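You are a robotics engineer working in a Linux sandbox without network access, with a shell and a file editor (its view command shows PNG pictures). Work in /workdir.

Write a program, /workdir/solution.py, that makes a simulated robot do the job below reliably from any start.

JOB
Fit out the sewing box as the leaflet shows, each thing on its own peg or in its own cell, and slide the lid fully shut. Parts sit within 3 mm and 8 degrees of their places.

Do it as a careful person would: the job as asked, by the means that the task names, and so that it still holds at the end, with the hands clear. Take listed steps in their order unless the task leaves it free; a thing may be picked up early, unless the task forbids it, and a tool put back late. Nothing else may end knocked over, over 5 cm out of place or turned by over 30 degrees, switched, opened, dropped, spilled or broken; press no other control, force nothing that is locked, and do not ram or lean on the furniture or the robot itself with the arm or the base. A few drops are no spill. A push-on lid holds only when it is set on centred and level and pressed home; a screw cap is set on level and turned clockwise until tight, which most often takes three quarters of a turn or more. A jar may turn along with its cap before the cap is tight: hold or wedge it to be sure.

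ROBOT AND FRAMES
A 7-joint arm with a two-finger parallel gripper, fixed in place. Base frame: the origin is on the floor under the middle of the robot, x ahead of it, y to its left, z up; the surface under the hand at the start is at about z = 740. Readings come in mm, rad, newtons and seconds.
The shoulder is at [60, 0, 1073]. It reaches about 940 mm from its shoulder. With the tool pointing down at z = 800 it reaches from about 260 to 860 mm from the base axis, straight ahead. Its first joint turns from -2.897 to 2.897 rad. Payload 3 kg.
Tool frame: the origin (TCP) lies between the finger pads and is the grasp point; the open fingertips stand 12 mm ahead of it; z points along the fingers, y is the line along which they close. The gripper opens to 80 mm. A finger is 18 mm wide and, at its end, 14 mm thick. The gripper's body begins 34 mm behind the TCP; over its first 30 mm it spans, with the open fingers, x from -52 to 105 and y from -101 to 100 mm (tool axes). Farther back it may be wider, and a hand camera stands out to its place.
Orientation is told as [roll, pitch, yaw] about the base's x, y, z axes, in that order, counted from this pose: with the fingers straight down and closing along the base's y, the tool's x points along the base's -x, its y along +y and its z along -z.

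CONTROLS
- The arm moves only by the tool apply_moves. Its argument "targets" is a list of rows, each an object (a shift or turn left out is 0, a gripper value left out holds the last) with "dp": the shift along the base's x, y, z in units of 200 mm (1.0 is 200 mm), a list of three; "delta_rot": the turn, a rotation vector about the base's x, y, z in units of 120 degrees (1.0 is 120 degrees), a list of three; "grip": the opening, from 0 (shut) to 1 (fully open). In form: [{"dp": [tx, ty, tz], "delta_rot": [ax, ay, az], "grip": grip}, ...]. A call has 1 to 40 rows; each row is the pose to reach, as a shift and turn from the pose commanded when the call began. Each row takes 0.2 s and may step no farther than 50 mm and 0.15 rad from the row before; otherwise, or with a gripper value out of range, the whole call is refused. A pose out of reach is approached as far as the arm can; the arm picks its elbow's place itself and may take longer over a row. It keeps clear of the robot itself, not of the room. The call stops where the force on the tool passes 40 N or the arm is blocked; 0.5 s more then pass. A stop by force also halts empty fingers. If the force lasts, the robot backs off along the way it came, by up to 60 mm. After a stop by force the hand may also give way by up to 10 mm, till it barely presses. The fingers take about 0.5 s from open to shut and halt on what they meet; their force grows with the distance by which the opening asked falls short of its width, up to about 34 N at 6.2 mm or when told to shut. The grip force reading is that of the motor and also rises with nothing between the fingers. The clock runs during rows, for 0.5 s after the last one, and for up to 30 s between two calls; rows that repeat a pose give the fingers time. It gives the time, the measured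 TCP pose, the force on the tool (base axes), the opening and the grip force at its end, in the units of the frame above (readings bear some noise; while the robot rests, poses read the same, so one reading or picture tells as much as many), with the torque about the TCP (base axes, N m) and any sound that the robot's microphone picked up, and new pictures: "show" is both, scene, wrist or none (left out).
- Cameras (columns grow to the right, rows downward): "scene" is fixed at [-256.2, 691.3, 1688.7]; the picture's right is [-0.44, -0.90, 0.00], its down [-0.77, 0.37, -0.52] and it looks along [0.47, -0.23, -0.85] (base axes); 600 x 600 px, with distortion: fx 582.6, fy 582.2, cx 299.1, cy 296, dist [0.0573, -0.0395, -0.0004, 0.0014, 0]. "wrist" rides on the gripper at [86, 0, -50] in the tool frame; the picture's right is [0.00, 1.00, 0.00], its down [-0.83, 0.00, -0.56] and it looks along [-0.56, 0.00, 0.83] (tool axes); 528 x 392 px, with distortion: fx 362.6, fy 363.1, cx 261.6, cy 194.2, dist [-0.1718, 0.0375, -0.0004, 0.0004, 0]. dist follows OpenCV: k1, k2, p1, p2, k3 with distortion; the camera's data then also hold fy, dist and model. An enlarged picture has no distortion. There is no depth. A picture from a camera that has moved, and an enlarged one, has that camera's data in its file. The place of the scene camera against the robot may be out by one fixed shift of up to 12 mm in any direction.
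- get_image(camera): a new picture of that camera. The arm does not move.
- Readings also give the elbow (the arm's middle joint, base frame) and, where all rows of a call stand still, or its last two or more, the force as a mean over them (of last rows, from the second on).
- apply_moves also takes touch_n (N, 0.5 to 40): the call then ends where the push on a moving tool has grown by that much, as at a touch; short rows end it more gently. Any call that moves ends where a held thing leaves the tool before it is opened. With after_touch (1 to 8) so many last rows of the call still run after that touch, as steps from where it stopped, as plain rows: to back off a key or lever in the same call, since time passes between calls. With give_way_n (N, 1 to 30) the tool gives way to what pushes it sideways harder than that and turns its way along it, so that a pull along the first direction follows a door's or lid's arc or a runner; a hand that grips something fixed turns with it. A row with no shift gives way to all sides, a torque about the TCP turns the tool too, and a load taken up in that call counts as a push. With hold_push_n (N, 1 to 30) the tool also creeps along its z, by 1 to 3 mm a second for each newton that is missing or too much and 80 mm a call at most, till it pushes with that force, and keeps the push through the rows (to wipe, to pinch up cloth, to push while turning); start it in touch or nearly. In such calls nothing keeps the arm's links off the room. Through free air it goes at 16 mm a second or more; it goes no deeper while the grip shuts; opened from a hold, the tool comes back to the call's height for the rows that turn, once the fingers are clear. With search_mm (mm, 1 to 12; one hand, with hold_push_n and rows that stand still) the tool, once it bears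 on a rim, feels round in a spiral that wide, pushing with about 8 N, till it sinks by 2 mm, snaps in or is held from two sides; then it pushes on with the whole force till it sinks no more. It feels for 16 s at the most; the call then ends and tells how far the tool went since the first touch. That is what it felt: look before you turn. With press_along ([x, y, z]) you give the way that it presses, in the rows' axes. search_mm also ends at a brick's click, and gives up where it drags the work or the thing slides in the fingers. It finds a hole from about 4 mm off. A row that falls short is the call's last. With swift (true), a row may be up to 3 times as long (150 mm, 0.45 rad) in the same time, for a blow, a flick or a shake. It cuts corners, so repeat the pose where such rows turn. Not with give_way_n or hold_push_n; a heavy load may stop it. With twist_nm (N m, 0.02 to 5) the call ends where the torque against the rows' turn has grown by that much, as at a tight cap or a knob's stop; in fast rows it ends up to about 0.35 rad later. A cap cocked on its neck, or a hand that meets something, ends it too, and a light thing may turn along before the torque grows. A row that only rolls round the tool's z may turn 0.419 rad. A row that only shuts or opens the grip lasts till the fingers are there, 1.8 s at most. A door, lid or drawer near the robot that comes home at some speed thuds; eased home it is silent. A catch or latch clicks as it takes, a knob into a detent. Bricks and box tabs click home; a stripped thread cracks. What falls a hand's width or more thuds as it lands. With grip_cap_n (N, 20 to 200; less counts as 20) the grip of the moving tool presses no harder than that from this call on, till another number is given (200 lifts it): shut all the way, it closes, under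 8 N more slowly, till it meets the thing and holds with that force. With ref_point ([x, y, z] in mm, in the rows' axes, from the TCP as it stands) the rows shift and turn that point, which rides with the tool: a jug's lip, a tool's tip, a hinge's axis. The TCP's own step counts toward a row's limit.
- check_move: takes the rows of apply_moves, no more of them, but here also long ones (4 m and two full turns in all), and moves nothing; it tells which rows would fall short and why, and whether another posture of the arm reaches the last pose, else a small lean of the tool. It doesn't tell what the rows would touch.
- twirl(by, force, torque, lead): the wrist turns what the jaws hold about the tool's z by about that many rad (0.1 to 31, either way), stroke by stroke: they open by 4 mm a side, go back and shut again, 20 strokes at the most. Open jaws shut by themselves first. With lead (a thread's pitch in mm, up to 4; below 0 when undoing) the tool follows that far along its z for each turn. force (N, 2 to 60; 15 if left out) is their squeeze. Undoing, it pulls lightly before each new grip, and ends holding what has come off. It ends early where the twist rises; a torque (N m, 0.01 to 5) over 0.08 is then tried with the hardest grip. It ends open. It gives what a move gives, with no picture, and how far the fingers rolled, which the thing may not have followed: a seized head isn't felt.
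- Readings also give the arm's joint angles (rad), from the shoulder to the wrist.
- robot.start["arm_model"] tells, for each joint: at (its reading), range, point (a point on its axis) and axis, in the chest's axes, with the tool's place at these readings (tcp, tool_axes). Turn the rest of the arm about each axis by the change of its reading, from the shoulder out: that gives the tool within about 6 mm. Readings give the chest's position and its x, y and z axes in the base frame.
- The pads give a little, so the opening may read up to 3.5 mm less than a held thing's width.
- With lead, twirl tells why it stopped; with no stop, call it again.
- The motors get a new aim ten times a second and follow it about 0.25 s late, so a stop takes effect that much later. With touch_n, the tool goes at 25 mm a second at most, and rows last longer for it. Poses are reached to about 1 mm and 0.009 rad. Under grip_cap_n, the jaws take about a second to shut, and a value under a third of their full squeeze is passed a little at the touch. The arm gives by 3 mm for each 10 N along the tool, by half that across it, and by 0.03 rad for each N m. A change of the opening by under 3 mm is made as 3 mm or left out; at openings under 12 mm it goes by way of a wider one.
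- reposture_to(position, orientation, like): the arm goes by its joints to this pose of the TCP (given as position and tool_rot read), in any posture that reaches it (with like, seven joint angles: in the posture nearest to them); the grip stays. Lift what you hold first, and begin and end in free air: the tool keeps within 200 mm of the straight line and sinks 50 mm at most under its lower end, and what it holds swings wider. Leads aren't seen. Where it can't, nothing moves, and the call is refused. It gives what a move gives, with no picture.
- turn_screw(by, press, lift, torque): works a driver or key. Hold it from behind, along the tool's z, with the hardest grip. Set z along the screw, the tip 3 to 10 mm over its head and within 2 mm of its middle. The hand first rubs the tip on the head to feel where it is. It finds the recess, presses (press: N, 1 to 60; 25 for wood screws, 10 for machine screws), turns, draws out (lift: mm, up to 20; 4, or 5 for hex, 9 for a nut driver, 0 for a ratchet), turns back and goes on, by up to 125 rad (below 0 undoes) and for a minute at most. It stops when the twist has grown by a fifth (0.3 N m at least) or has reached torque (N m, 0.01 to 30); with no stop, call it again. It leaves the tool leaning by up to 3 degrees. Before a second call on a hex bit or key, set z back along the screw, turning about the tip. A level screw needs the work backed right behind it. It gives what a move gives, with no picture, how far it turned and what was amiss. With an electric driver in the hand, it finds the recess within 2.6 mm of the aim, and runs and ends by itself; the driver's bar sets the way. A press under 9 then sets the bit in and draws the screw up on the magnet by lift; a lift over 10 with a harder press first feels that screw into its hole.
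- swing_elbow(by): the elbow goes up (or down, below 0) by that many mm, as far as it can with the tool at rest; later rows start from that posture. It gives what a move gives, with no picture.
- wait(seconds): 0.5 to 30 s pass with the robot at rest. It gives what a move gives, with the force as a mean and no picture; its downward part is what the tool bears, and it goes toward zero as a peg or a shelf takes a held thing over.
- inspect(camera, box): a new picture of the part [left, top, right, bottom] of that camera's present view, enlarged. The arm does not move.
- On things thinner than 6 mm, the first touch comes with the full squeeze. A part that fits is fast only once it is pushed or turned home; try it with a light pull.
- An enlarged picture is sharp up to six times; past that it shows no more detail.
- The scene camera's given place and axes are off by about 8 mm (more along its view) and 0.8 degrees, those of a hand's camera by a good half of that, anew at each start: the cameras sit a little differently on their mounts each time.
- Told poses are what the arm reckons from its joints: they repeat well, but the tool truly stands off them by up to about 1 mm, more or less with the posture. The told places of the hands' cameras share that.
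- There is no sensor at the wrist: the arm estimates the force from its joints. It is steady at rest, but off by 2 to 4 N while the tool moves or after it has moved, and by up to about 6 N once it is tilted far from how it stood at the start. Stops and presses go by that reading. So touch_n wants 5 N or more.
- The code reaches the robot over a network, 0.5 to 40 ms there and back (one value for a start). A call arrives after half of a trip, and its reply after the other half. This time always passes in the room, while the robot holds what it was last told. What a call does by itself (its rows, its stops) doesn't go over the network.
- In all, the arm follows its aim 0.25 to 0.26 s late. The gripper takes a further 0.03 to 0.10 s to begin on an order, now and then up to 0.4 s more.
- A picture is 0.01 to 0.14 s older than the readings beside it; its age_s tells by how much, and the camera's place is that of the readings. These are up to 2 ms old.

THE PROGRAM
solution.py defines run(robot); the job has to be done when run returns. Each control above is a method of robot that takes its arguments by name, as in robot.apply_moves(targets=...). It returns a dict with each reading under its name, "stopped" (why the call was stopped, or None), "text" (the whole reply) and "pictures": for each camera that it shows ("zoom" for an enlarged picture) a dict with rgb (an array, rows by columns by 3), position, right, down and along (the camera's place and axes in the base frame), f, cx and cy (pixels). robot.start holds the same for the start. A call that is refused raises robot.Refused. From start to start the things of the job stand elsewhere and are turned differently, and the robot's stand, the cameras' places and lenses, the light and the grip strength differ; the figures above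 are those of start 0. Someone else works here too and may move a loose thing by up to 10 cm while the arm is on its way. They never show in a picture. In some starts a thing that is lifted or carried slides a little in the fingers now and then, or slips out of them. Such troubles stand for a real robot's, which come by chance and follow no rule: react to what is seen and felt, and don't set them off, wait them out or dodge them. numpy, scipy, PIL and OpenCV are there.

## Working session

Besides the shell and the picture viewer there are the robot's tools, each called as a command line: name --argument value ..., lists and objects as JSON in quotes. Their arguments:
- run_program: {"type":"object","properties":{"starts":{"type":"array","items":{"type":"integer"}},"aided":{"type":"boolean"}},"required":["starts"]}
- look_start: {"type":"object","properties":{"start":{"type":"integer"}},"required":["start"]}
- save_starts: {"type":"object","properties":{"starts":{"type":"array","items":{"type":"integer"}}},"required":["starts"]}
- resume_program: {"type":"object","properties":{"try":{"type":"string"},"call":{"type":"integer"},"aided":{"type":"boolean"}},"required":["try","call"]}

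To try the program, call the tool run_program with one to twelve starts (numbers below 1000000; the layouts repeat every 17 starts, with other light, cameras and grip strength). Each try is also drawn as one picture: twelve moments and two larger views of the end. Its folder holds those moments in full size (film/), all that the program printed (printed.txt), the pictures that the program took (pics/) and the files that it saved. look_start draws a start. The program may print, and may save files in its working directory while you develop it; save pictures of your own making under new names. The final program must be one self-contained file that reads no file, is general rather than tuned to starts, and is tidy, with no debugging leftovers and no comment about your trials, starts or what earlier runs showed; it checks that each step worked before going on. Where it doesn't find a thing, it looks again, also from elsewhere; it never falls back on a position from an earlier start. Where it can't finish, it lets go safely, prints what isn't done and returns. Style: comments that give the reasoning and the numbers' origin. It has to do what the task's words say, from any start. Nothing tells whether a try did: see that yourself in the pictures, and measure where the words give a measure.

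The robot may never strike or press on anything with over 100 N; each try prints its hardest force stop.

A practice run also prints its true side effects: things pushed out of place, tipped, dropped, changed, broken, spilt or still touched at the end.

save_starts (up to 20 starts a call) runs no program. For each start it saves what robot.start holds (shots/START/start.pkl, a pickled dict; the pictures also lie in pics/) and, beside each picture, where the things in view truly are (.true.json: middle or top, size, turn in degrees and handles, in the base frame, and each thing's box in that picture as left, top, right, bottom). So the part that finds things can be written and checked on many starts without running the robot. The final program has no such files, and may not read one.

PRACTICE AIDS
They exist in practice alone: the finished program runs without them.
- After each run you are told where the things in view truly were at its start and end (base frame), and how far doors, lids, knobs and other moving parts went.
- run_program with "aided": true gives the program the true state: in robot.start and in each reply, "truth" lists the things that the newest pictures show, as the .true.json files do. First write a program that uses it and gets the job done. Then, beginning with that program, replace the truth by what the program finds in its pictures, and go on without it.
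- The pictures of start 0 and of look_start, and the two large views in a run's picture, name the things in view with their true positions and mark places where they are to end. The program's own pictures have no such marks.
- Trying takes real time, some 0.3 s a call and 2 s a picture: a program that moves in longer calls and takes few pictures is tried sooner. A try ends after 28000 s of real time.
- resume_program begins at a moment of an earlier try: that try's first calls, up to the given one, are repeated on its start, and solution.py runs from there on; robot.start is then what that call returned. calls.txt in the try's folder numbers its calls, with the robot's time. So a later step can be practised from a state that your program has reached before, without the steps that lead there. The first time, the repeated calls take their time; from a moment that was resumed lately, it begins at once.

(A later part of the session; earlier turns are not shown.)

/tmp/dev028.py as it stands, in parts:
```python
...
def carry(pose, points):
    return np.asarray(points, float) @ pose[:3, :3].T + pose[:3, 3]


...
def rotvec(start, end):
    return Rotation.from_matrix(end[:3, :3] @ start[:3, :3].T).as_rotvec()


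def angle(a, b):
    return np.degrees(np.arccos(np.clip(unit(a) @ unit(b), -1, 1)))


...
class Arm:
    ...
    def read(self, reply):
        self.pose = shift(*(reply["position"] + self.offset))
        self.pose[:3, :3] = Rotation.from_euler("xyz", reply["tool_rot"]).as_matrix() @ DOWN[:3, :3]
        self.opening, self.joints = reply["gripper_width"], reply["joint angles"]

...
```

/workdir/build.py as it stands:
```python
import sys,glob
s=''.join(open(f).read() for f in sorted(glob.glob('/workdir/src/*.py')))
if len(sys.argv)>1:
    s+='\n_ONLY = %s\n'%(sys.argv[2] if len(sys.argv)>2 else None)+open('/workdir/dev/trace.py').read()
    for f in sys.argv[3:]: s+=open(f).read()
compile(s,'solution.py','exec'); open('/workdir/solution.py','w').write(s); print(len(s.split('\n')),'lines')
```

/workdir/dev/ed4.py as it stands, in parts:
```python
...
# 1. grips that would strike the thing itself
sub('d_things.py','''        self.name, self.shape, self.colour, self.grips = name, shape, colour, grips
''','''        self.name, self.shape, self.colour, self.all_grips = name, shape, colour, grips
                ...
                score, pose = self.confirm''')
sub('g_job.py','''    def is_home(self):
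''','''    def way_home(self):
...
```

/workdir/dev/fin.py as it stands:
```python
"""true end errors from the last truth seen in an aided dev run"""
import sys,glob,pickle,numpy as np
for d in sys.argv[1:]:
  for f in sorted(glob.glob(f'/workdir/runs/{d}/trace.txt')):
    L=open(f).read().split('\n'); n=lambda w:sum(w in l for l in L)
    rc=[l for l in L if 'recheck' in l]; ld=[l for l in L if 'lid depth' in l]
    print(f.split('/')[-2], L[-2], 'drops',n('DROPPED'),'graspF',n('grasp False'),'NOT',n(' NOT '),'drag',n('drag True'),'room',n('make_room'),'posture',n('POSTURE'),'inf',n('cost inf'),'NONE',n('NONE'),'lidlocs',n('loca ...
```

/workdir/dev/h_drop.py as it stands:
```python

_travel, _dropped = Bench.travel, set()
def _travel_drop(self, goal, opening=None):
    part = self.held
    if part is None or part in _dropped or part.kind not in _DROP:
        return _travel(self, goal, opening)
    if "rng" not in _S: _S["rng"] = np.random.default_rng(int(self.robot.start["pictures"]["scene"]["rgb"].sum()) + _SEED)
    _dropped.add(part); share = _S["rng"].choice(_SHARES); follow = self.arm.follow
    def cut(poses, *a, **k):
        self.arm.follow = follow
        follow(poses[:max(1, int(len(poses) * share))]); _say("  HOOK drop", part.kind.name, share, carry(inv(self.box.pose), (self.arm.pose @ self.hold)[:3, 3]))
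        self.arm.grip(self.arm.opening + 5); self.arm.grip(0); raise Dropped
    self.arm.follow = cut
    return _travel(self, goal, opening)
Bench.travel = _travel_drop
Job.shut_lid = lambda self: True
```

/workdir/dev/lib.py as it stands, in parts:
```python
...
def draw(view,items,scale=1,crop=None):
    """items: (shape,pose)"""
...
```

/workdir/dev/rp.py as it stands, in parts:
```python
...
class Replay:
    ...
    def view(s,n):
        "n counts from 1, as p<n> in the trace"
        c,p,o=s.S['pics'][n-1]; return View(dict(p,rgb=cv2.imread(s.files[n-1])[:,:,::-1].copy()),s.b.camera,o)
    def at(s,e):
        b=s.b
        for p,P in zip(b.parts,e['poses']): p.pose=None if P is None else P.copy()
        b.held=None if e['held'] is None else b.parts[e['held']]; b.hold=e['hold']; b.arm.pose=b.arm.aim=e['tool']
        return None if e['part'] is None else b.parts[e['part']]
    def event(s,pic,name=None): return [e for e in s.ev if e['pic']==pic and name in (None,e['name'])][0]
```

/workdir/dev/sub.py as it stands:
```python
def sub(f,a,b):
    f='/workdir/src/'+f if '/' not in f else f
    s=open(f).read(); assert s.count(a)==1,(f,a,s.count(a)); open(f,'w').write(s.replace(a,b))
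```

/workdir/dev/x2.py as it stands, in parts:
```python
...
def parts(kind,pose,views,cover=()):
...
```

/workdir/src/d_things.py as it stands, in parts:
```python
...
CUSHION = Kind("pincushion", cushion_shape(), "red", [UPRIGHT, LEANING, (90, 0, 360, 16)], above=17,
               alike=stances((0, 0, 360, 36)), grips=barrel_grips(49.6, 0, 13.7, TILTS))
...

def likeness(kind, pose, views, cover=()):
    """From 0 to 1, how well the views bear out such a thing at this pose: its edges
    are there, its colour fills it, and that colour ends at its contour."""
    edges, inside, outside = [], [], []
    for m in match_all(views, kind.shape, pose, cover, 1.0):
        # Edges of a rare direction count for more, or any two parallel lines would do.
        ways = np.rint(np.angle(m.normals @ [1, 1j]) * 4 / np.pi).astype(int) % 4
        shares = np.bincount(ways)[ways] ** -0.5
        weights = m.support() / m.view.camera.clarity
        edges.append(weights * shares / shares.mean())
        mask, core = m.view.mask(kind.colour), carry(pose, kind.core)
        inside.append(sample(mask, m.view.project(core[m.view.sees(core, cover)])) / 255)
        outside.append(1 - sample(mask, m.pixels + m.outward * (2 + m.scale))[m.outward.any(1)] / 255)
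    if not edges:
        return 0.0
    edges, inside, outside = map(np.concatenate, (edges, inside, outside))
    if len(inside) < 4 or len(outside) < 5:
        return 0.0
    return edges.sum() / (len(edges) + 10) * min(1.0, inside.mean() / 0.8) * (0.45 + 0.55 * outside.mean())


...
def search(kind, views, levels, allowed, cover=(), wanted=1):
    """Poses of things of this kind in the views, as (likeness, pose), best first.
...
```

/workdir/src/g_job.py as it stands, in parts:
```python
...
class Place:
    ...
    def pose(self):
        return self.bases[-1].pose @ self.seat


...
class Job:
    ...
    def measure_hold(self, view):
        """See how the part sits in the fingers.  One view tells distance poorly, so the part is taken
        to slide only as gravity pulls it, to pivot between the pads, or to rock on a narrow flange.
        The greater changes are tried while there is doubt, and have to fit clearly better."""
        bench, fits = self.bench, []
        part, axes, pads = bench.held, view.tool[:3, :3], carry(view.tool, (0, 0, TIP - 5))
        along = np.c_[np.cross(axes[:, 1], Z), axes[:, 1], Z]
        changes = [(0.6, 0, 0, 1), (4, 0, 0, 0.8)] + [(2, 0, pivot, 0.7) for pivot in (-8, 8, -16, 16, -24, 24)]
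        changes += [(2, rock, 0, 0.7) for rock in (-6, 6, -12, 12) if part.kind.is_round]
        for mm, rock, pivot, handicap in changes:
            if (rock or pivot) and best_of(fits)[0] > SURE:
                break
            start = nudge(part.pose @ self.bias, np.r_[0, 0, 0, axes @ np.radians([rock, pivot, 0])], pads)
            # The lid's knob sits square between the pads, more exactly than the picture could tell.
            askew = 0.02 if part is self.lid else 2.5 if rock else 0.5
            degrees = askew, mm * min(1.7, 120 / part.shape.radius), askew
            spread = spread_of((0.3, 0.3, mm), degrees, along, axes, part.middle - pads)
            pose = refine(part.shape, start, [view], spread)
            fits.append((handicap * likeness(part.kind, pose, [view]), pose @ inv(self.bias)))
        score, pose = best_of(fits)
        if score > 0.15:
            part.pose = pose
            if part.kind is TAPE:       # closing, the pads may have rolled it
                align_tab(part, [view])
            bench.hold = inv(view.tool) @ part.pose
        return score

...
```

```bash
cd /workdir && ls runs/031_start65 && python3 dev/fin.py '031_*' && python3 dev/sm.py '031_*' | cut -c1-170 | grep -v -E "lid depth|locate lid|hold 0\.[5-9]|let go|seat .*HOME|plan final=True|locate .*fit0\.[4-9]|reels" | head -120
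```

```text
calls.txt
film
film.png
pics
printed.txt
solution.py
trace.pkl
trace.txt
031_start65 [978s p140] end cpu 311s mem 366 MB drops 0 graspF 1 NOT 0 drag 0 room 0 posture 0 inf 0 NONE 0 lidlocs 4 | max 1.1  231.5
031_start66 [911s p133] end cpu 286s mem 343 MB drops 1 graspF 0 NOT 0 drag 0 room 0 posture 1 inf 0 NONE 0 lidlocs 3 | max 1.5  231.5
031_start67 [1015s p152] end cpu 257s mem 315 MB drops 0 graspF 0 NOT 0 drag 1 room 0 posture 0 inf 0 NONE 0 lidlocs 3 | max 1.0  231.7
031_start68 [892s p135] end cpu 268s mem 473 MB drops 1 graspF 0 NOT 0 drag 0 room 0 posture 0 inf 0 NONE 0 lidlocs 3 | max 1.3  231.2
031_start69 [962s p142] end cpu 258s mem 291 MB drops 0 graspF 0 NOT 0 drag 2 room 0 posture 0 inf 0 NONE 0 lidlocs 3 | max 1.5  231.3
031_start70 [940s p136] end cpu 292s mem 379 MB drops 0 graspF 0 NOT 0 drag 1 room 0 posture 0 inf 0 NONE 0 lidlocs 3 | max 1.6  231.3
031_start71 [907s p143] end cpu 255s mem 346 MB drops 0 graspF 1 NOT 0 drag 0 room 0 posture 0 inf 0 NONE 0 lidlocs 3 | max 1.7  231.4
031_start72 [964s p146] end cpu 235s mem 278 MB drops 1 graspF 1 NOT 0 drag 0 room 0 posture 0 inf 0 NONE 0 lidlocs 3 | max 1.1  231.7
031_start73 [904s p137] end cpu 282s mem 333 MB drops 0 graspF 0 NOT 0 drag 0 room 0 posture 0 inf 0 NONE 0 lidlocs 3 | max 1.4  231.3
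031_start74 [1165s p169] end cpu 302s mem 670 MB drops 0 graspF 1 NOT 0 drag 0 room 0 posture 1 inf 0 NONE 0 lidlocs 3 | max 1.1  231.3
031_start75 [954s p151] end cpu 230s mem 298 MB drops 0 graspF 0 NOT 0 drag 1 room 0 posture 0 inf 0 NONE 0 lidlocs 3 | max 1.0  231.5
031_start76 [948s p144] end cpu 193s mem 294 MB drops 0 graspF 0 NOT 0 drag 0 room 0 posture 0 inf 0 NONE 0 lidlocs 3 | max 0.9  231.3
== 031_start65
   ok: lon 56/50 0.6, sho 53/35 1.1, sho 53/33 1.1, pin 61/58 0.4
[270s p40] plan False cost 22.1 grip 8.3 w 25.9 rooms [3.1 10.] (tilt 23 spin -32 r 795) (tilt 53 spin -75 r 548)
   ok: ora 70/58 0.5, gre 64/60 0.8, pur 66/62 0.3, thi 62/36 1.0
[437s p68] plan True cost 10.8 grip 1.9 w 36.2 rooms [10. 5.7] (tilt 0 spin 54 r 611) (tilt 0 spin -57 r 665)
[450s p69] grasp False opening 50.5
   ok: bob 51/34 1.3, bob 70/58 0.5, bob 71/59 0.6, bob 73/58 0.6, bob 63/54 0.8, tap 59/68 0.7
[730s p110] locate pincushion fit0.39 find0.41 [-374.8 -250.4 12.1] tilt 0 yaw 0 | e [-0.5 -0.9 -2.1] tilt 15 yaw -52.0
[730s p110] plan True cost 19.1 grip 1.4 w 49.6 rooms [7.1 1.7] (tilt 15 spin -2 r 655) (tilt 15 spin 66 r 667)
[747s p112] hold 0.31 moved [-1.2 0.3 2.4] turned [-1.2 14.9 0.6] w 48.7 | e [-1.6 0.4 0.] tilt 15 yaw -17.0
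[752s p113] hold 0.47 moved [0.1 -0.2 -0.] turned [-0.3 0.3 0.2] w 48.7 | e [-0.6 0.4 0.4] tilt 15 yaw -86.0
   ok: pin 49/52 1.1
[806s p122] recheck ['0.6', '0.8', '0.1', '0.3', '0.5', '0.3', '0.3', '0.9', '1.0', '0.5', '0.6', '0.8', '0.5', '0.5', '1.1']
[864s p130] hold 0.36 moved [-0.2 -0. 0.5] turned [0. -0.2 0.] w 22.9 
[892s p136] track box False 0.23 [423.1 566.3 747.8] -44.7
[923s p138] track box True 0.43 [421.4 567.4 748.5] -44.7
[960s p140] track box True 0.49 [420.5 568.2 748.4] -44.8
[978s p140] end cpu 311s mem 366 MB
== 031_start66
   ok: lon 67/47 0.8, sho 49/42 0.4, sho 51/39 0.6
[224s p34] plan True cost 12.2 grip 4.9 w 25.9 rooms [9. 2.6] (tilt 15 spin -96 r 658) (tilt 15 spin -12 r 644)
[239s p35] STOP stopped in row 12: the held thing left the tool; the commanded pose is now the measured one [697.7, 48.2, 862.4] [-0.8, 1.1, -0.7] 0.0 []
[239s p35] DROPPED  [85.6 4.9 65.6] force [-0.8, 1.1, -0.7] q [-9 11 27]
   ok: pin 63/45 0.6, ora 67/60 0.6, gre 64/64 0.5, pur 68/60 0.4, thi 60/26 1.1, bob 55/40 0.9, bob 69/61 0.8, bob 73/56 0.7
[559s p87] plan True cost 19.9 grip 4.9 w 20.2 rooms [8.3 1.1] (tilt 0 spin 46 r 468) (tilt 0 spin -37 r 548)
[577s p89] hold 0.44 moved [0.3 0.3 1.2] turned [-0. -0.2 -0.] w 19.0 | e [-0.4 -0.9 -0.8] tilt 0 yaw 48.0
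[577s p89] track box False 0.42 [650.1 49.3 748.] -89.9
[591s p92] hold 0.43 moved [0.1 0. 0.] turned [0. -0.1 0.] w 19.0 | e [-0.8 -0.4 -0.9] tilt 0 yaw 48.0
[591s p92] track box True 0.42 [650.7 50.5 747.4] -89.9
[611s p94] track box True 0.65 [650.4 49.3 748.] -89.9
   ok: bob 72/60 0.9, tap 65/72 1.3, pin 43/52 1.3
[768s p117] recheck ['0.4', '1.1', '0.9', '0.6', '0.6', '0.7', '0.6', '1.1', '0.8', '0.7', '0.8', '0.8', '0.9', '1.5', '1.0']
[815s p120] POSTURE reposture_to [113. -23. -111. 105. -17. 68. -93.] [-25. -32. -1. 152. -1. 60. -25.] [385.8, -159.8, 1055.7] None
[840s p125] hold 0.28 moved [-0.3 -0.2 0.1] turned [0. 0.2 -0.] w 22.7 
[866s p131] track box False 0.32 [650.2 49. 748.] -89.8
[911s p133] end cpu 286s mem 343 MB
== 031_start67
[106s p24] locate tape measure fit0.15 find0.47 [410.5 -177.2 6.4] tilt 24 yaw 2 | e [0.3 0.2 0.1] tilt 23 yaw -166.0
   ok: lon 57/47 0.5, sho 51/39 1.0, sho 49/41 0.4, pin 58/57 0.5
[321s p54] plan False cost 27.4 grip 8.3 w 25.9 rooms [2. 9.4] (tilt 23 spin -39 r 838) (tilt 53 spin 13 r 626)
   ok: ora 68/65 0.5, gre 62/58 0.7
[426s p70] plan False cost 16.2 grip 5.3 w 25.9 rooms [5.1 10.] (tilt 22 spin -28 r 842) (tilt 53 spin -106 r 625)
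   ok: pur 60/56 0.9, thi 57/33 0.5, bob 56/30 2.3
[592s p90] drag True bobbin block [-1.5 1.5 0.]
   ok: bob 73/55 0.7, bob 72/54 0.8, bob 72/57 0.7
[738s p112] plan False cost 14.6 grip 2.8 w 20.2 rooms [4.3 4.3] (tilt 10 spin -40 r 424) (tilt 50 spin -57 r 545)
   ok: bob 73/54 0.8, tap 65/66 1.0, pin 54/48 0.6
[900s p136] recheck ['0.6', '0.9', '0.6', '0.4', '0.6', '0.6', '0.6', '0.7', '1.0', '0.7', '0.6', '0.7', '0.7', '0.6', '0.7']
[961s p144] hold 0.39 moved [-0.1 -0.4 0.1] turned [0. 0.2 -0.] w 23.0 
[1015s p152] end cpu 257s mem 315 MB
== 031_start68
[85s p18] plan True cost 3.8 grip 0.6 w 5 rooms [10. 6.3] (tilt 17 spin -91 r 804) (tilt 15 spin 28 r 656)
[101s p20] hold 0.36 moved [-0.6 -0.1 -1.1] turned [-0.1 -1.5 -0.1] w 4.2 | e [1. 0.3 3.5] tilt 0 yaw -45.0
[118s p22] track box True 0.71 [354.1 571. 748.6] -44.6
   ok: sho 43/39 0.4
[177s p30] plan True cost 0.0 grip 0.0 w 5 rooms [8.2 10.] (tilt 0 spin 101 r 696) (tilt 0 spin -60 r 605)
[198s p32] hold 0.40 moved [-0.4 0.5 0.4] turned [0.2 0.2 0.1] w 4.6 | e [1.7 2. 0.8] tilt 0 yaw -135.0
   ok: pin 57/59 0.1, ora 69/63 0.1, gre 65/60 0.4, pur 59/63 0.5, thi 61/39 1.0, bob 44/34 0.5, bob 62/57 0.6, bob 71/55 0.4
[540s p84] plan True cost 17.8 grip 4.9 w 20.2 rooms [8.6 1.5] (tilt 0 spin -22 r 357) (tilt 0 spin -83 r 603)
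[558s p85] STOP stopped in row 9: the held thing left the tool; the commanded pose is now the measured one [300.8, 485.1, 842.1] [-0.4, -2.0, -1.8] 0.0 []
[558s p85] DROPPED  [41.6 -48.7 49.7] force [-0.4, -2.0, -1.8] q [-14 9 30]
[575s p89] plan True cost 17.1 grip 4.9 w 20.2 rooms [7.9 1.5] (tilt 0 spin 103 r 500) (tilt 0 spin -83 r 603)
[602s p91] hold 0.37 moved [-0. 0.5 0.2] turned [-0.1 -0.4 -0.] w 19.4 | e [0.6 1.4 0.] tilt 0 yaw 159.0
[602s p91] track box True 0.63 [353.3 571.4 748.6] -44.8
[618s p93] track box True 0.60 [353.6 570.2 748.8] -44.6
[626s p95] plan True cost 15.9 grip 4.9 w 20.2 rooms [8.5 1.1] (tilt 0 spin 30 r 368) (tilt 0 spin -50 r 592)
[641s p97] hold 0.31 moved [-0.2 0.5 0.7] turned [-0.1 -0.2 0.] w 19.4 | e [0.7 0.9 0.5] tilt 1 yaw 105.0
[641s p97] track box True 0.69 [353.3 571.3 748.9] -44.5
[656s p99] track box True 0.63 [353.2 570.3 748.9] -44.5
   ok: tap 61/61 0.7, pin 44/54 0.9
[770s p119] recheck ['0.5', '1.0', '1.3', '0.3', '0.3', '0.4', '0.8', '0.9', '0.9', '0.8', '0.5', '0.8', '0.6', '1.1', '0.7']
[824s p126] hold 0.49 moved [-0.1 -0. 0.4] turned [0. 0. -0.] w 23.2 
[829s p127] hold 0.29 moved [-0. -0.2 0.5] turned [0. 0. -0.] w 23.2 
[857s p133] track box True 0.47 [353.6 570.8 748.] -44.8
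[892s p135] end cpu 268s mem 473 MB
== 031_start69
   ok: lon 56/52 0.5, sho 54/37 1.1, sho 47/40 0.7, pin 56/55 0.4
[272s p42] plan False cost 10.0 grip 1.5 w 25.9 rooms [4.8 7.4] (tilt 22 spin -43 r 693) (tilt 53 spin -69 r 541)
   ok: ora 71/61 0.4
[336s p52] plan True cost 14.4 grip 2.8 w 25.9 rooms [4.9 7.8] (tilt 11 spin 33 r 822) (tilt 7 spin -39 r 606)
[354s p54] hold 0.43 moved [-2.1 0.6 0.2] turned [-7.9 0.9 1.3] w 25.3 | e [-0.2 -0.7 0.] tilt 8 yaw -138.0
   ok: pur 67/61 0.3, thi 64/39 0.5, bob 66/34 1.7
[501s p74] drag True bobbin block [-1.2 -1.1 0.]
   ok: bob 69/57 0.4, bob 65/61 0.5
[608s p90] plan True cost 33.3 grip 4.9 w 20.2 rooms [0.8 1.] (tilt 7 spin -51 r 278) (tilt 7 spin -87 r 524)
[627s p92] hold 0.26 moved [-0.1 0.2 -0.5] turned [-0. -0.2 0.] w 18.4 | e [-0.6 -0.6 -0.8] tilt 0 yaw -88.0
[627s p92] track box False 0.16 [388.6 459.6 748.2] -44.8
[639s p95] hold 0.25 moved [0. -0. -0.1] turned [-0. -0.1 -0.] w 18.4 | e [-0.2 0.2 -0.4] tilt 1 yaw -89.0
[639s p95] track box False 0.24 [388.8 460. 747.9] -44.9
[668s p99] plan True cost 15.5 grip 4.9 w 20.2 rooms [8.5 1.2] (tilt 0 spin 42 r 388) (tilt 0 spin -53 r 517)
[686s p101] hold 0.33 moved [-0.1 0.1 0.4] turned [-0.1 0.1 -0.] w 19.3 | e [-0.3 -0.1 -0.6] tilt 1 yaw 179.0
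[686s p101] track box True 0.49 [389.9 459.7 747.2] -44.8
[706s p103] track box True 0.60 [388.5 459.6 748.] -44.8
   ok: tap 78/68 0.8
[774s p116] plan True cost 20.5 grip 1.4 w 49.6 rooms [5.2 1.8] (tilt 7 spin -29 r 596) (tilt 7 spin 68 r 556)
[791s p118] hold 0.18 moved [2.4 -0.4 -5.] turned [0.1 -19.1 -0.] w 48.8 | e [2.2 -0.3 -6.2] tilt 2 yaw -11.0
[799s p119] hold 0.24 moved [-0.1 -0.1 0.3] turned [0.1 0.7 0.] w 48.8 | e [-4.3 0.2 -4.6] tilt 20 yaw 170.0
[825s p121] drag True pincushion [5. -0.7 0.]
[840s p126] recheck ['0.4', '0.7', '0.9', '0.6', '0.3', '0.2', '0.5', '1.2', '1.5', '0.5', '0.7', '0.6', '0.5', '0.9', '1.5']
[899s p134] hold 0.30 moved [-0.5 -0.2 0.3] turned [0. 0. -0.] w 22.9 
[960s p142] track box True 0.60 [387.5 461.1 748.] -44.8
[962s p142] end cpu 258s mem 291 MB
== 031_start70
   ok: lon 60/50 1.1, sho 45/38 0.3, sho 54/33 1.2, pin 58/60 0.6, ora 71/62 0.3, gre 62/65 0.4, pur 64/61 0.5, thi 59/34 0.3, bob 51/31 0.9, bob 65/57 0.7, bob 73/56 0.6
[558s p84] plan True cost 17.6 grip 4.9 w 20.2 rooms [6.3 1.5] (tilt 0 spin 36 r 579) (tilt 0 spin -38 r 621)
[578s p86] hold 0.40 moved [-0. 0.4 1.3] turned [-0. -0.1 0.] w 18.5 | e [-0.4 0.8 -0.8] tilt 0 yaw -105.0
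[578s p86] track box True 0.47 [457.6 531. 747.] -44.7
[598s p88] track box True 0.66 [458.2 530.8 748.] -44.9
[607s p90] plan False cost 2.9 grip 1.5 w 20.2 rooms [5.6 5.6] (tilt 5 spin -32 r 375) (tilt 5 spin -71 r 540)
[623s p92] hold 0.42 moved [0.1 0.2 0.6] turned [-0. 0.7 0.] w 18.2 | e [-1.1 -0.3 -0.7] tilt 90 yaw -90.0
[634s p94] locate bobbin fit0.39 find0.41 [268.9 -147.6 10.6] tilt 90 yaw 89 | e [-1.5 0.4 -0.2] tilt 90 yaw -90.0
[634s p94] plan False cost 9.9 grip 0.4 w 20.2 rooms [3.7 4.5] (tilt 45 spin -73 r 543) (tilt 15 spin 20 r 537)
[655s p96] hold 0.31 moved [-0. 0.1 0.3] turned [0.1 0.3 -0.1] w 18.2 | e [-1.5 -0.7 -0.2] tilt 150 yaw 65.0
[666s p98] locate bobbin fit0.16 find0.75 [271.7 -149.5 7.] tilt 0 yaw 90 | e [-0.8 0. -0.8] tilt 180 yaw 68.0
[666s p98] plan True cost 13.4 grip 4.9 w 20.2 rooms [8.8 1.4] (tilt 0 spin 49 r 538) (tilt 0 spin -65 r 617)
[684s p100] hold 0.44 moved [0. 0.2 0.5] turned [-0.2 -0. 0.] w 18.9 | e [-1. -0.1 -0.7] tilt 179 yaw -22.0
[684s p100] track box True 0.56 [459.1 531.4 747.4] -45.1
[699s p102] track box True 0.66 [458.4 530.9 748.2] -44.8
   ok: tap 71/60 0.8
[764s p111] plan True cost 19.4 grip 2.8 w 49.6 rooms [7.7 1.8] (tilt 7 spin -45 r 630) (tilt 7 spin -110 r 652)
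```

```bash
cd /workdir && cat > dev/hl.py <<'EOF'
import sys,re,glob,pickle,numpy as np
def vec(l,key): return np.array([float(x) for x in re.search(re.escape(key)+r' *\[([^\]]*)\]',l).group(1).split()])
for f in sorted(glob.glob('/workdir/runs/0[23]*/trace.txt')):
    if f.split('/')[-2][:3]<'021': continue
    L=open(f).read().split('\n'); name=''
    for l in L:
        if ' locate ' in l: name=l.split('locate ')[1][:8]
        if '  hold ' in l and 'est-true' in l:
            s=float(re.search(r'hold (\S+)',l).group(1)); t=vec(l,'turned'); m=vec(l,'moved'); e=vec(l,'est-true')
            if np.linalg.norm(t)>5 or np.linalg.norm(m)>2.5 or np.linalg.norm(e)>3.2 and name[:3] not in('lid','lon','sho','bob'):
                print(f.split('/')[-2][:3],f.split('/')[-2][9:],re.search(r'p\d+',l).group(0),name,s,'turn',t.round().astype(int),'moved',m,'|e| after %.1f before %.1f'%(np.linalg.norm(e),np.linalg.norm(e-m)),l.split('tilt')[-1].split()[0])
EOF
python3 dev/hl.py | sed 's/  */ /g' | head -70
```

```text
026 48 p82 pincushi 0.56 turn [-1 9 0] moved [-0.6 0.5 2.1] |e| after 1.6 before 1.6 10
026 50 p54 purple r 0.41 turn [ 0 10 0] moved [-1.6 1.2 0.2] |e| after 3.5 before 2.0 165
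026 50 p81 pincushi 0.22 turn [ 0 11 0] moved [-1. 0.2 -2.7] |e| after 4.4 before 1.6 0
027 52 p57 green re 0.49 turn [-8 1 0] moved [-2. 0.9 -0.3] |e| after 2.3 before 1.4 7
027 53 p103 bobbin f 0.24 turn [ 0 -6 0] moved [0.1 0.2 1.2] |e| after 1.2 before 1.5 149
027 55 p58 purple r 0.48 turn [-5 0 0] moved [-1. 0.1 0.7] |e| after 2.0 before 2.2 5
027 59 p127 pincushi 0.5 turn [ 6 3 -1] moved [-0.5 -1.2 3.9] |e| after 1.8 before 2.6 7
027 61 p52 orange r 0.4 turn [0 2 0] moved [-0.5 0. -6. ] |e| after 1.6 before 6.4 0
028 51 p83 short di 0.28 turn [0 0 0] moved [-0.4 -0.4 -4. ] |e| after 184.5 before 186.0 90
028 51 p86 divider 0.37 turn [0 0 0] moved [-0. -0.1 -0.1] |e| after 185.4 before 185.5 90
028 54 p32 short di 0.28 turn [ 0 -1 1] moved [-0.2 0.2 -5.1] |e| after 7.0 before 4.1 0
028 54 p33 short di 0.27 turn [0 6 0] moved [-0.9 -1. 1.7] |e| after 6.2 before 8.3 7
028 55 p197 short di 0.55 turn [ 0 -8 0] moved [ 1.2 -0. 4. ] |e| after 1.5 before 4.1 7
028 55 p209 short di 0.56 turn [ 0 -6 0] moved [ 0.8 -0. 1.9] |e| after 1.8 before 2.9 2
028 55 p308 short di 0.52 turn [ 0 -8 0] moved [ 1.3 -0.1 3.3] |e| after 2.0 before 3.5 4
028 55 p314 short di 0.52 turn [ 0 -8 0] moved [ 1.1 -0. 2.1] |e| after 1.3 before 2.8 8
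028 55 p350 short di 0.54 turn [ 0 -10 0] moved [ 1.5 -0. 2.9] |e| after 1.3 before 4.0 7
028 58 p68 short di 0.36 turn [ 0 -1 0] moved [ 0. 0. -3.7] |e| after 3.8 before 1.4 90
028 59 p44 short di 0.37 turn [0 2 0] moved [-0.6 -0.2 -5.8] |e| after 6.9 before 3.5 0
030 34 p24 short di 0.31 turn [ 0 -5 0] moved [0.3 0.8 3.1] |e| after 2.9 before 2.4 0
030 43 p30 short di 0.29 turn [ 0 -4 1] moved [ 0.1 0.4 -2.5] |e| after 0.5 before 2.2 0
031 65 p112 pincushi 0.31 turn [-1 15 1] moved [-1.2 0.3 2.4] |e| after 1.6 before 2.4 15
031 69 p54 green re 0.43 turn [-8 1 1] moved [-2.1 0.6 0.2] |e| after 0.7 before 2.3 8
031 69 p118 pincushi 0.18 turn [ 0 -19 0] moved [ 2.4 -0.4 -5. ] |e| after 6.6 before 1.2 2
031 69 p119 pincushi 0.24 turn [0 1 0] moved [-0.1 -0.1 0.3] |e| after 6.3 before 6.5 20
031 74 p81 thimble 0.35 turn [ 0 -1 0] moved [0.1 0.5 3.8] |e| after 2.5 before 1.9 88
031 74 p85 thimble 0.36 turn [ 0 -25 0] moved [3.9 0.2 1. ] |e| after 3.3 before 2.7 34
```

```bash
cd /workdir/dev && cat > z2.py <<'EOF'
from rp import *
ims=[]
for d,n in (('031_start69',118),('026_start50',81),('031_start65',112),('031_start74',85)):
    R=Replay(d); ev=[e for e in R.ev if e['pic']<n and e['name'] in('pick','hold')][-1]; part=R.at(ev); v=R.view(n); b=R.b
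    P0=v.tool@b.hold; e=R.event(n,'hold'); P1=v.tool@e['hold']
    print(d,likeness(part.kind,P0,[v]),likeness(part.kind,P1,[v]))
    c=carry(P0,part.shape.middle)
    ims.append(np.vstack([draw(v,[(part.shape,P)],crop=(c,1.3*part.shape.radius,380))[:380,:380] for P in (P0,P1)]))
cv2.imwrite('/workdir/v/a.png',np.hstack(ims))
EOF
OMP_NUM_THREADS=1 timeout 300 python3 z2.py
```

```text
031_start69 0.0 0.2536650180396932
026_start50 0.0 0.3079043955376071
031_start65 0.07858701280928099 0.4400825675618502
031_start74 0.16799797679390543 0.5203173966544398
```

View /workdir/v/a.png

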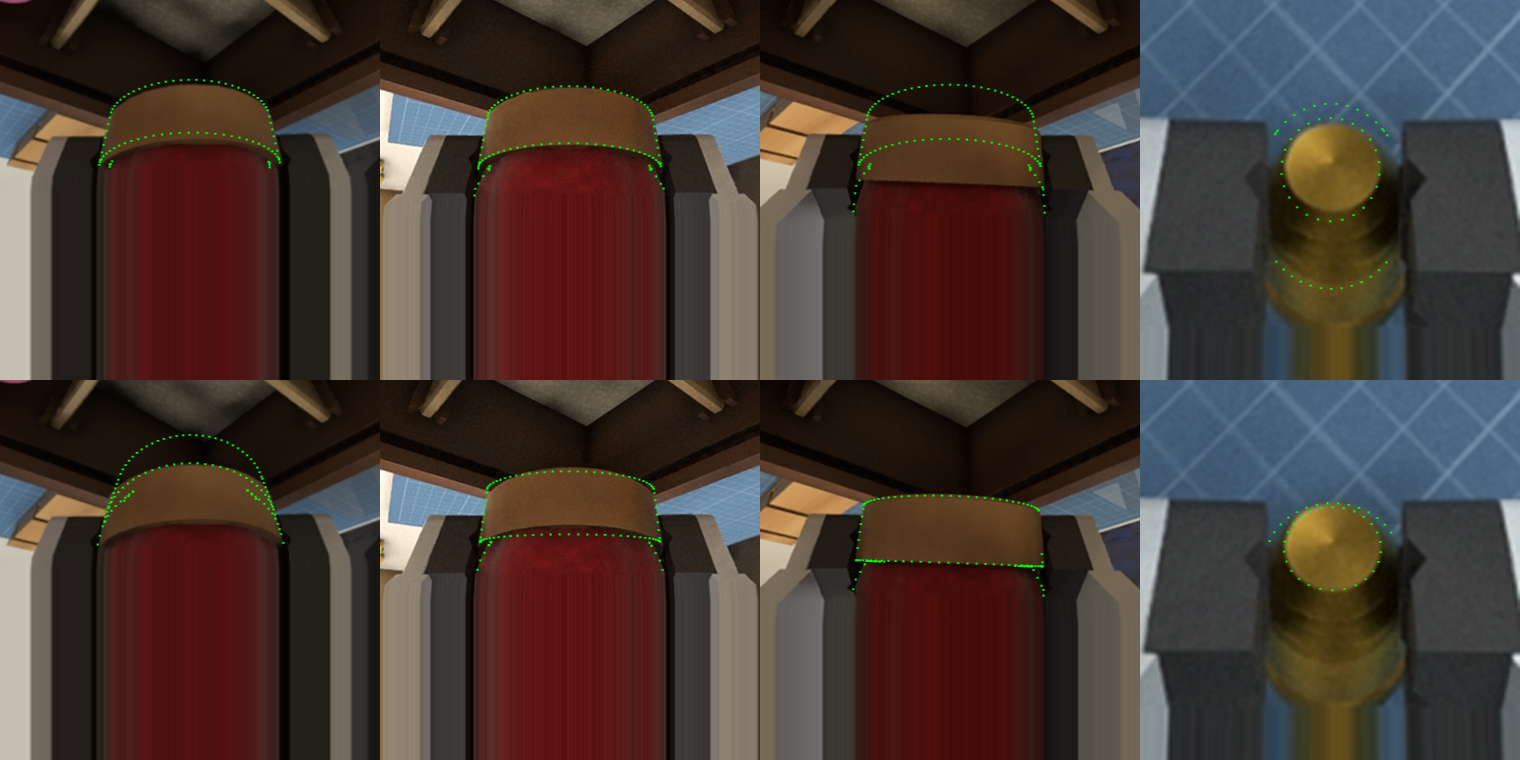

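```bash
cd /workdir/dev && cat > ed5.py <<'EOF'
from sub import sub
sub('d_things.py','''def likeness(kind, pose, views, cover=()):
    """From 0 to 1, how well the views bear out such a thing at this pose: its edges
    are there, its colour fills it, and that colour ends at its contour."""
    edges, inside, outside = [], [], []
''','''def likeness(kind, pose, views, cover=(), held=False):
    """From 0 to 1, how well the views bear out such a thing at this pose: its edges are there, its colour
    fills it, and that colour ends at its contour.  Of a held thing the coloured part may be out of the picture."""
    edges, inside, outside = [], [np.ones(4 * held)], []
''')
sub('g_job.py','''likeness(part.kind, pose, [view]), pose @ inv(self.bias)))''','''likeness(part.kind, pose, [view], held=True), pose @ inv(self.bias)))''')
EOF
python3 ed5.py; cat > z3.py <<'EOF'
from rp import *
import sys
for d in sorted(glob.glob('/workdir/runs/0[23]*')):
    d=d.split('/')[-1]
    if d[:3] not in ('026','027','031'): continue
    R=Replay(d); b=R.b; j=R.job
    for i,e in enumerate(R.ev):
        if e['name']=='hold' and b.parts[e['part']].kind is CUSHION:
            ev=[x for x in R.ev[:i] if x['name'] in('pick','hold')][-1]
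            if ev['name']=='hold': continue
            part=R.at(ev); v=R.view(e['pic']); P0=v.tool@b.hold; part.pose=P0; s=j.measure_hold(v)
            t=[t for t in e['truth'] if 'cushion' in t['name']][0]
            print(d[9:],f'{s:.2f}',np.degrees(rotvec(P0,part.pose)).round(),'err %.1f was %.1f'%(norm(part.middle-t['centre']),norm(carry(v.tool@e['hold'],part.shape.middle)-t['centre'])),'tilt %.0f true'%angle(part.pose[:3,2],Z),t['tilt'],end=' ; ')
EOF
OMP_NUM_THREADS=1 timeout 500 python3 z3.py
```

```text
48 0.56 [-2. -9. -0.] err 1.7 was 1.7 tilt 9 true 10 ; 50 0.60 [0. 0. 0.] err 1.2 was 4.5 tilt 0 true 0 ; 51 0.62 [0. 1. 0.] err 1.7 was 1.7 tilt 1 true 1 ; 52 0.71 [0. 0. 0.] err 1.5 was 1.5 tilt 0 true 1 ; 53 0.44 [ 0.  0. -0.] err 0.8 was 0.8 tilt 0 true 0 ; 54 0.58 [ 0. -0.  0.] err 1.8 was 1.8 tilt 0 true 0 ; 55 0.53 [-0.  0. -0.] err 0.8 was 0.8 tilt 0 true 0 ; 56 0.60 [0. 1. 0.] err 2.4 was 2.4 tilt 1 true 0 ; 57 0.59 [0. 1. 0.] err 1.2 was 1.2 tilt 0 true 0 ; 58 0.65 [1. 0. 0.] err 2.0 was 2.0 tilt 1 true 0 ; 59 0.51 [ 5. -4. -0.] err 1.8 was 1.8 tilt 6 true 7 ; 60 0.55 [0. 3. 0.] err 0.6 was 0.6 tilt 3 true 5 ; 61 0.53 [ 0.  0. -0.] err 1.3 was 1.3 tilt 1 true 1 ; 62 0.62 [-0.  0.  0.] err 1.2 was 1.2 tilt 0 true 1 ; 65 0.31 [ -3. -15.  -0.] err 1.6 was 1.7 tilt 15 true 15 ; 65 0.60 [0. 0. 0.] err 1.8 was 1.8 tilt 0 true 0 ; 66 0.50 [-0. -0. -0.] err 1.2 was 1.2 tilt 0 true 0 ; 67 0.63 [-0. -0.  0.] err 1.2 was 1.2 tilt 0 true 0 ; 68 0.67 [0. 0. 0.] err 1.8 was 1.8 tilt 0 true 1 ; 69 0.66 [ 1. -1.  0.] err 0.6 was 6.6 tilt 1 true 2 ; 70 0.45 [ 0. -0. -0.] err 0.8 was 0.8 tilt 1 true 1 ; 71 0.60 [0. 0. 0.] err 0.7 was 0.7 tilt 0 true 0 ; 72 0.50 [-0. -0. -0.] err 1.6 was 1.6 tilt 0 true 0 ; 73 0.60 [-0. -0. -0.] err 1.5 was 1.5 tilt 0 true 0 ; 74 0.64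 [0. 1. 0.] err 1.6 was 1.6 tilt 1 true 0 ; 75 0.54 [ 1.  1. -0.] err 2.4 was 2.4 tilt 1 true 2 ; 76 0.61 [-0.  1.  0.] err 0.7 was 0.7 tilt 1 true 1 ; 
```

```bash
cd /workdir/dev && cat sl.py | head -30; cd ..; for f in runs/0[1-3]*/trace.txt; do d=$(dirname $f); if grep -q DROPPED $f && ! grep -q HOOK $f; then echo $d; grep -B4 -A1 DROPPED $f | grep -E "locate|grasp|STOP|DROPPED|plan" | sed 's/  */ /g; s/stopped in//; s/the commanded pose is now the measured one//' | cut -c1-150; fi; done 2>/dev/null | tail -75
```

```text
import glob,re
for f in sorted(glob.glob('/workdir/runs/0[012]*/trace.txt')):
    if '/028' in f: continue
    L=open(f).read().split('\n'); part=None; k=0; out=[]; plan=''
    for l in L:
        m=re.search(r'\] locate ([a-z ]+?) (fit|find|\[)',l)
        if m: part=m.group(1)
        if 'plan final' in l: plan=l
        if 'grasp True' in l: k+=1; t0=l.split()[0]
        m=re.search(r'hold ([\d.]+) moved \[([^\]]+)\] turned \[([^\]]+)\]',l)
        if m:
            v=[float(x) for x in m.group(2).split()]; r=[float(x) for x in m.group(3).split()]
            if v[2]<-2.5 or max(map(abs,r))>7: out.append(f"{k}:{part} dz{v[2]} r{max(map(abs,r))}")
        if 'DROPPED' in l: out.append(f"{k}:{part} DROP {t0} {l.split()[0]} "+' '.join(re.findall(r'grip [\d.]+',plan)))
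    if k>10: print(f.split('/')[-2],k,out)
runs/017_start41
[200s p35] locate pink reel fit0.68 [215.5 97.7 8.9] tilt 0 yaw 0 | est-true [ 0.1 -0.3 -0.3] tilt 0 yaw 61.0
[200s p35] plan final=True cost 14.7 grip 2.8 w 25.9 rooms [10. 2.3] (tilt 30 spin -23 r 840) (tilt 30 spin -17 r 822)
[208s p36] grasp True opening 24.2
[213s p36] STOP  row 15: the held thing left the tool;  [856.7, 199.8, 861.5] [0.1, -1.7, -0.4] 0.0 []
[213s p36] DROPPED off home [-0.4 0.2 65.9] force [ 0.1 -1.7 -0.4]
[228s p40] locate pink reel fit0.00 find0.61 fit0.70 [-60.3 47.3 22.9] tilt 0 yaw 0 | est-true [-0.4 -1.3 0.2] tilt 0 yaw 87.0
runs/019_start48
[292s p46] locate orange reel fit0.49 find0.77 [ 289.5 -128.7 17. ] tilt 0 yaw -0 | est-true [ 1.2 0.7 -0.2] tilt 180 yaw -134.0
[292s p46] plan final=True cost 3.0 grip 0.4 w 25.9 rooms [10. 8.] (tilt 0 spin 0 r 551) (tilt 0 spin -75 r 727)
[300s p47] grasp True opening 24.4
[304s p47] STOP  row 12: the held thing left the tool;  [454.9, 534.0, 856.3] [-0.4, -0.4, -0.9] 0.0 []
[304s p47] DROPPED off home [ 86.6 -45.5 65.5] force [-0.4, -0.4, -0.9] q [ 2 -2 44]
[319s p51] locate orange reel fit0.00 find find0.31,0.22 fit0.68 [117.6 -39. 66.2] tilt 0 yaw 45 | est-true [ 0.7 0.3 -0.4] tilt 180 yaw -162.0
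runs/026_start48
[210s p36] locate orange reel fit0.66 [346.2 126. 3.5] tilt 90 yaw 135 | est-true [1.9 0.7 1.3] tilt 90 yaw -45.0
[210s p36] plan final=False cost 25.0 grip 8.3 w 25.9 rooms [ 1.8 10. ] (tilt 23 spin -32 r 797) (tilt 53 spin -75 r 551)
[218s p37] grasp True opening 24.6
[222s p37] STOP  row 9: the held thing left the tool;  [641.6, 334.5, 821.1] [0.1, -0.1, -0.3] 0.0 []
[222s p37] DROPPED off home [359.1 -46.4 32. ] force [0.1, -0.1, -0.3] q [-8 19 63]
[234s p41] locate orange reel fit0.03 find0.21 find0.71 fit0.76 [329.8 36.1 17.9] tilt 0 yaw 15 | est-true [ 1.6 -0.2 1.6] tilt 180 yaw -115.0
[234s p41] plan final=True cost 0.0 grip 0.0 w 25.9 rooms [10. 9.6] (tilt 0 spin -15 r 720) (tilt 0 spin -60 r 727)
[245s p42] grasp True opening 24.6
[248s p42] STOP  row 9: the held thing left the tool;  [547.6, 500.2, 853.8] [0.2, 0.1, -0.1] 0.0 []
[248s p42] DROPPED off home [175.1 -3. 65.8] force [0.2, 0.1, -0.1] q [-6 5 48]
[262s p46] locate orange reel fit0.00 find find0.68 fit0.75 [185. 38.4 17.5] tilt 0 yaw 45 | est-true [1.1 0. 1.1] tilt 180 yaw -126.0
runs/027_start51
[326s p52] locate purple reel fit0.64 [204.5 83.6 18.2] tilt 0 yaw -0 | est-true [ 0. -2. -0.2] tilt 0 yaw 133.0
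[326s p52] plan final=True cost 3.0 grip 0.4 w 25.9 rooms [10. 8.1] (tilt 0 spin 106 r 694) (tilt 0 spin -73 r 671)
[337s p53] grasp True opening 24.8
[340s p53] STOP  row 8: the held thing left the tool;  [519.4, 507.7, 857.2] [0.8, 0.2, 0.2] 0.0 []
[340s p53] DROPPED off home [121.3 29.6 66.8] force [0.8, 0.2, 0.2] q [ 8 -6 47]
[352s p57] locate purple reel fit0.00 find0.56 fit0.63 [176.6 76.5 17.8] tilt 0 yaw 150 | est-true [ 0.2 -1.5 -0.5] tilt 0 yaw 87.0
runs/027_start60
[322s p52] locate purple reel fit0.72 [256.6 127. 8.4] tilt 0 yaw 0 | est-true [0.8 1.3 0.3] tilt 0 yaw 109.0
[322s p52] plan final=True cost 4.4 grip 0.4 w 25.9 rooms [10. 8.5] (tilt 15 spin -48 r 800) (tilt 15 spin -34 r 701)
[330s p53] grasp True opening 24.8
[335s p53] STOP  row 12: the held thing left the tool;  [518.4, 529.7, 856.2] [0.9, -0.4, -0.1] 0.0 []
[335s p53] DROPPED off home [-0.2 0.2 65.6] force [0.9, -0.4, -0.1] q [-11 20 27]
[349s p57] locate purple reel fit0.00 find0.53,0.19 fit0.58 [24. 30.9 38.3] tilt 43 yaw 59 | est-true [0.2 0.5 1.1] tilt 43 yaw 115.0
runs/027_start61
[867s p137] locate box fit0.73 [ 0. 0. 29.5] tilt 0 yaw -45 | est-true [ 0.8 -0. -1.1] tilt 0 yaw -45.0
[881s p139] grasp True opening 23.1
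[883s p140] STOP  row 3: the held thing left the tool;  [531.0, 240.8, 843.1] [-0.4, 1.2, -0.8] 0.0 []
[883s p140] DROPPED off home force [-0.4, 1.2, -0.8] q [-40 30 34]
runs/031_start66
[224s p34] locate pink reel fit0.61 [157.1 61. 17.2] tilt 0 yaw 0 | est-true [-0.7 -0.6 -0.6] tilt 0 yaw 49.0
[224s p34] plan final=True cost 12.2 grip 4.9 w 25.9 rooms [9. 2.6] (tilt 15 spin -96 r 658) (tilt 15 spin -12 r 644)
[235s p35] grasp True opening 24.0
[239s p35] STOP  row 12: the held thing left the tool;  [697.7, 48.2, 862.4] [-0.8, 1.1, -0.7] 0.0 []
[239s p35] DROPPED off home [85.6 4.9 65.6] force [-0.8, 1.1, -0.7] q [-9 11 27]
[252s p39] locate pink reel fit0.00 find0.63 fit0.53 [23.1 54. 22.5] tilt 0 yaw 0 | est-true [-0.8 -0.4 -0.6] tilt 0 yaw 45.0
runs/031_start68
[540s p84] locate bobbin fit0.61 [ 148.1 -257.3 7. ] tilt 0 yaw 0 | est-true [ 0.9 1.2 -0.1] tilt 0 yaw 14.0
[540s p84] plan final=True cost 17.8 grip 4.9 w 20.2 rooms [8.6 1.5] (tilt 0 spin -22 r 357) (tilt 0 spin -83 r 603)
[554s p85] grasp True opening 18.2
[558s p85] STOP  row 9: the held thing left the tool;  [300.8, 485.1, 842.1] [-0.4, -2.0, -1.8] 0.0 []
[558s p85] DROPPED off home [ 41.6 -48.7 49.7] force [-0.4, -2.0, -1.8] q [-14 9 30]
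[575s p89] locate bobbin fit0.02 find find0.67,0.30,0.25 fit0.72 [ 50.9 -132.6 9.4] tilt 0 yaw 45 | est-true [ 1.4 1.2 -0.2] tilt 0 yaw -18.0
runs/031_start72
[290s p46] locate green reel fit0.72 [302.1 117.4 8.2] tilt 0 yaw 0 | est-true [-0.5 1.7 -0.1] tilt 0 yaw -98.0
[290s p46] plan final=True cost 3.2 grip 0.4 w 25.9 rooms [10. 8.3] (tilt 7 spin -40 r 770) (tilt 7 spin -34 r 652)
[298s p47] grasp True opening 25.1
[301s p47] STOP  row 7: the held thing left the tool;  [680.8, 374.5, 857.2] [1.9, -1.9, -1.2] 0.0 []
[301s p47] DROPPED off home [217.8 53.5 66.1] force [1.9, -1.9, -1.2] q [-23 24 43]
[315s p51] locate green reel fit0.00 find find0.72 fit0.69 [307.9 133.3 3.6] tilt 90 yaw 119 | est-true [-0.1 2. 0.3] tilt 90 yaw 119.0
```

```bash
cd /workdir && echo '_DROP, _SHARES, _SEED = (*REELS, BOBBIN), (0.45, 0.55, 0.65, 0.75, 0.85, 1.0), 1' > dev/h_c.py && python3 build.py dev "[0,1,2,3,4,5,6,7,8,9,10,11,12]" dev/h_drop.py dev/h_c.py
```

```text
2489 lines
```

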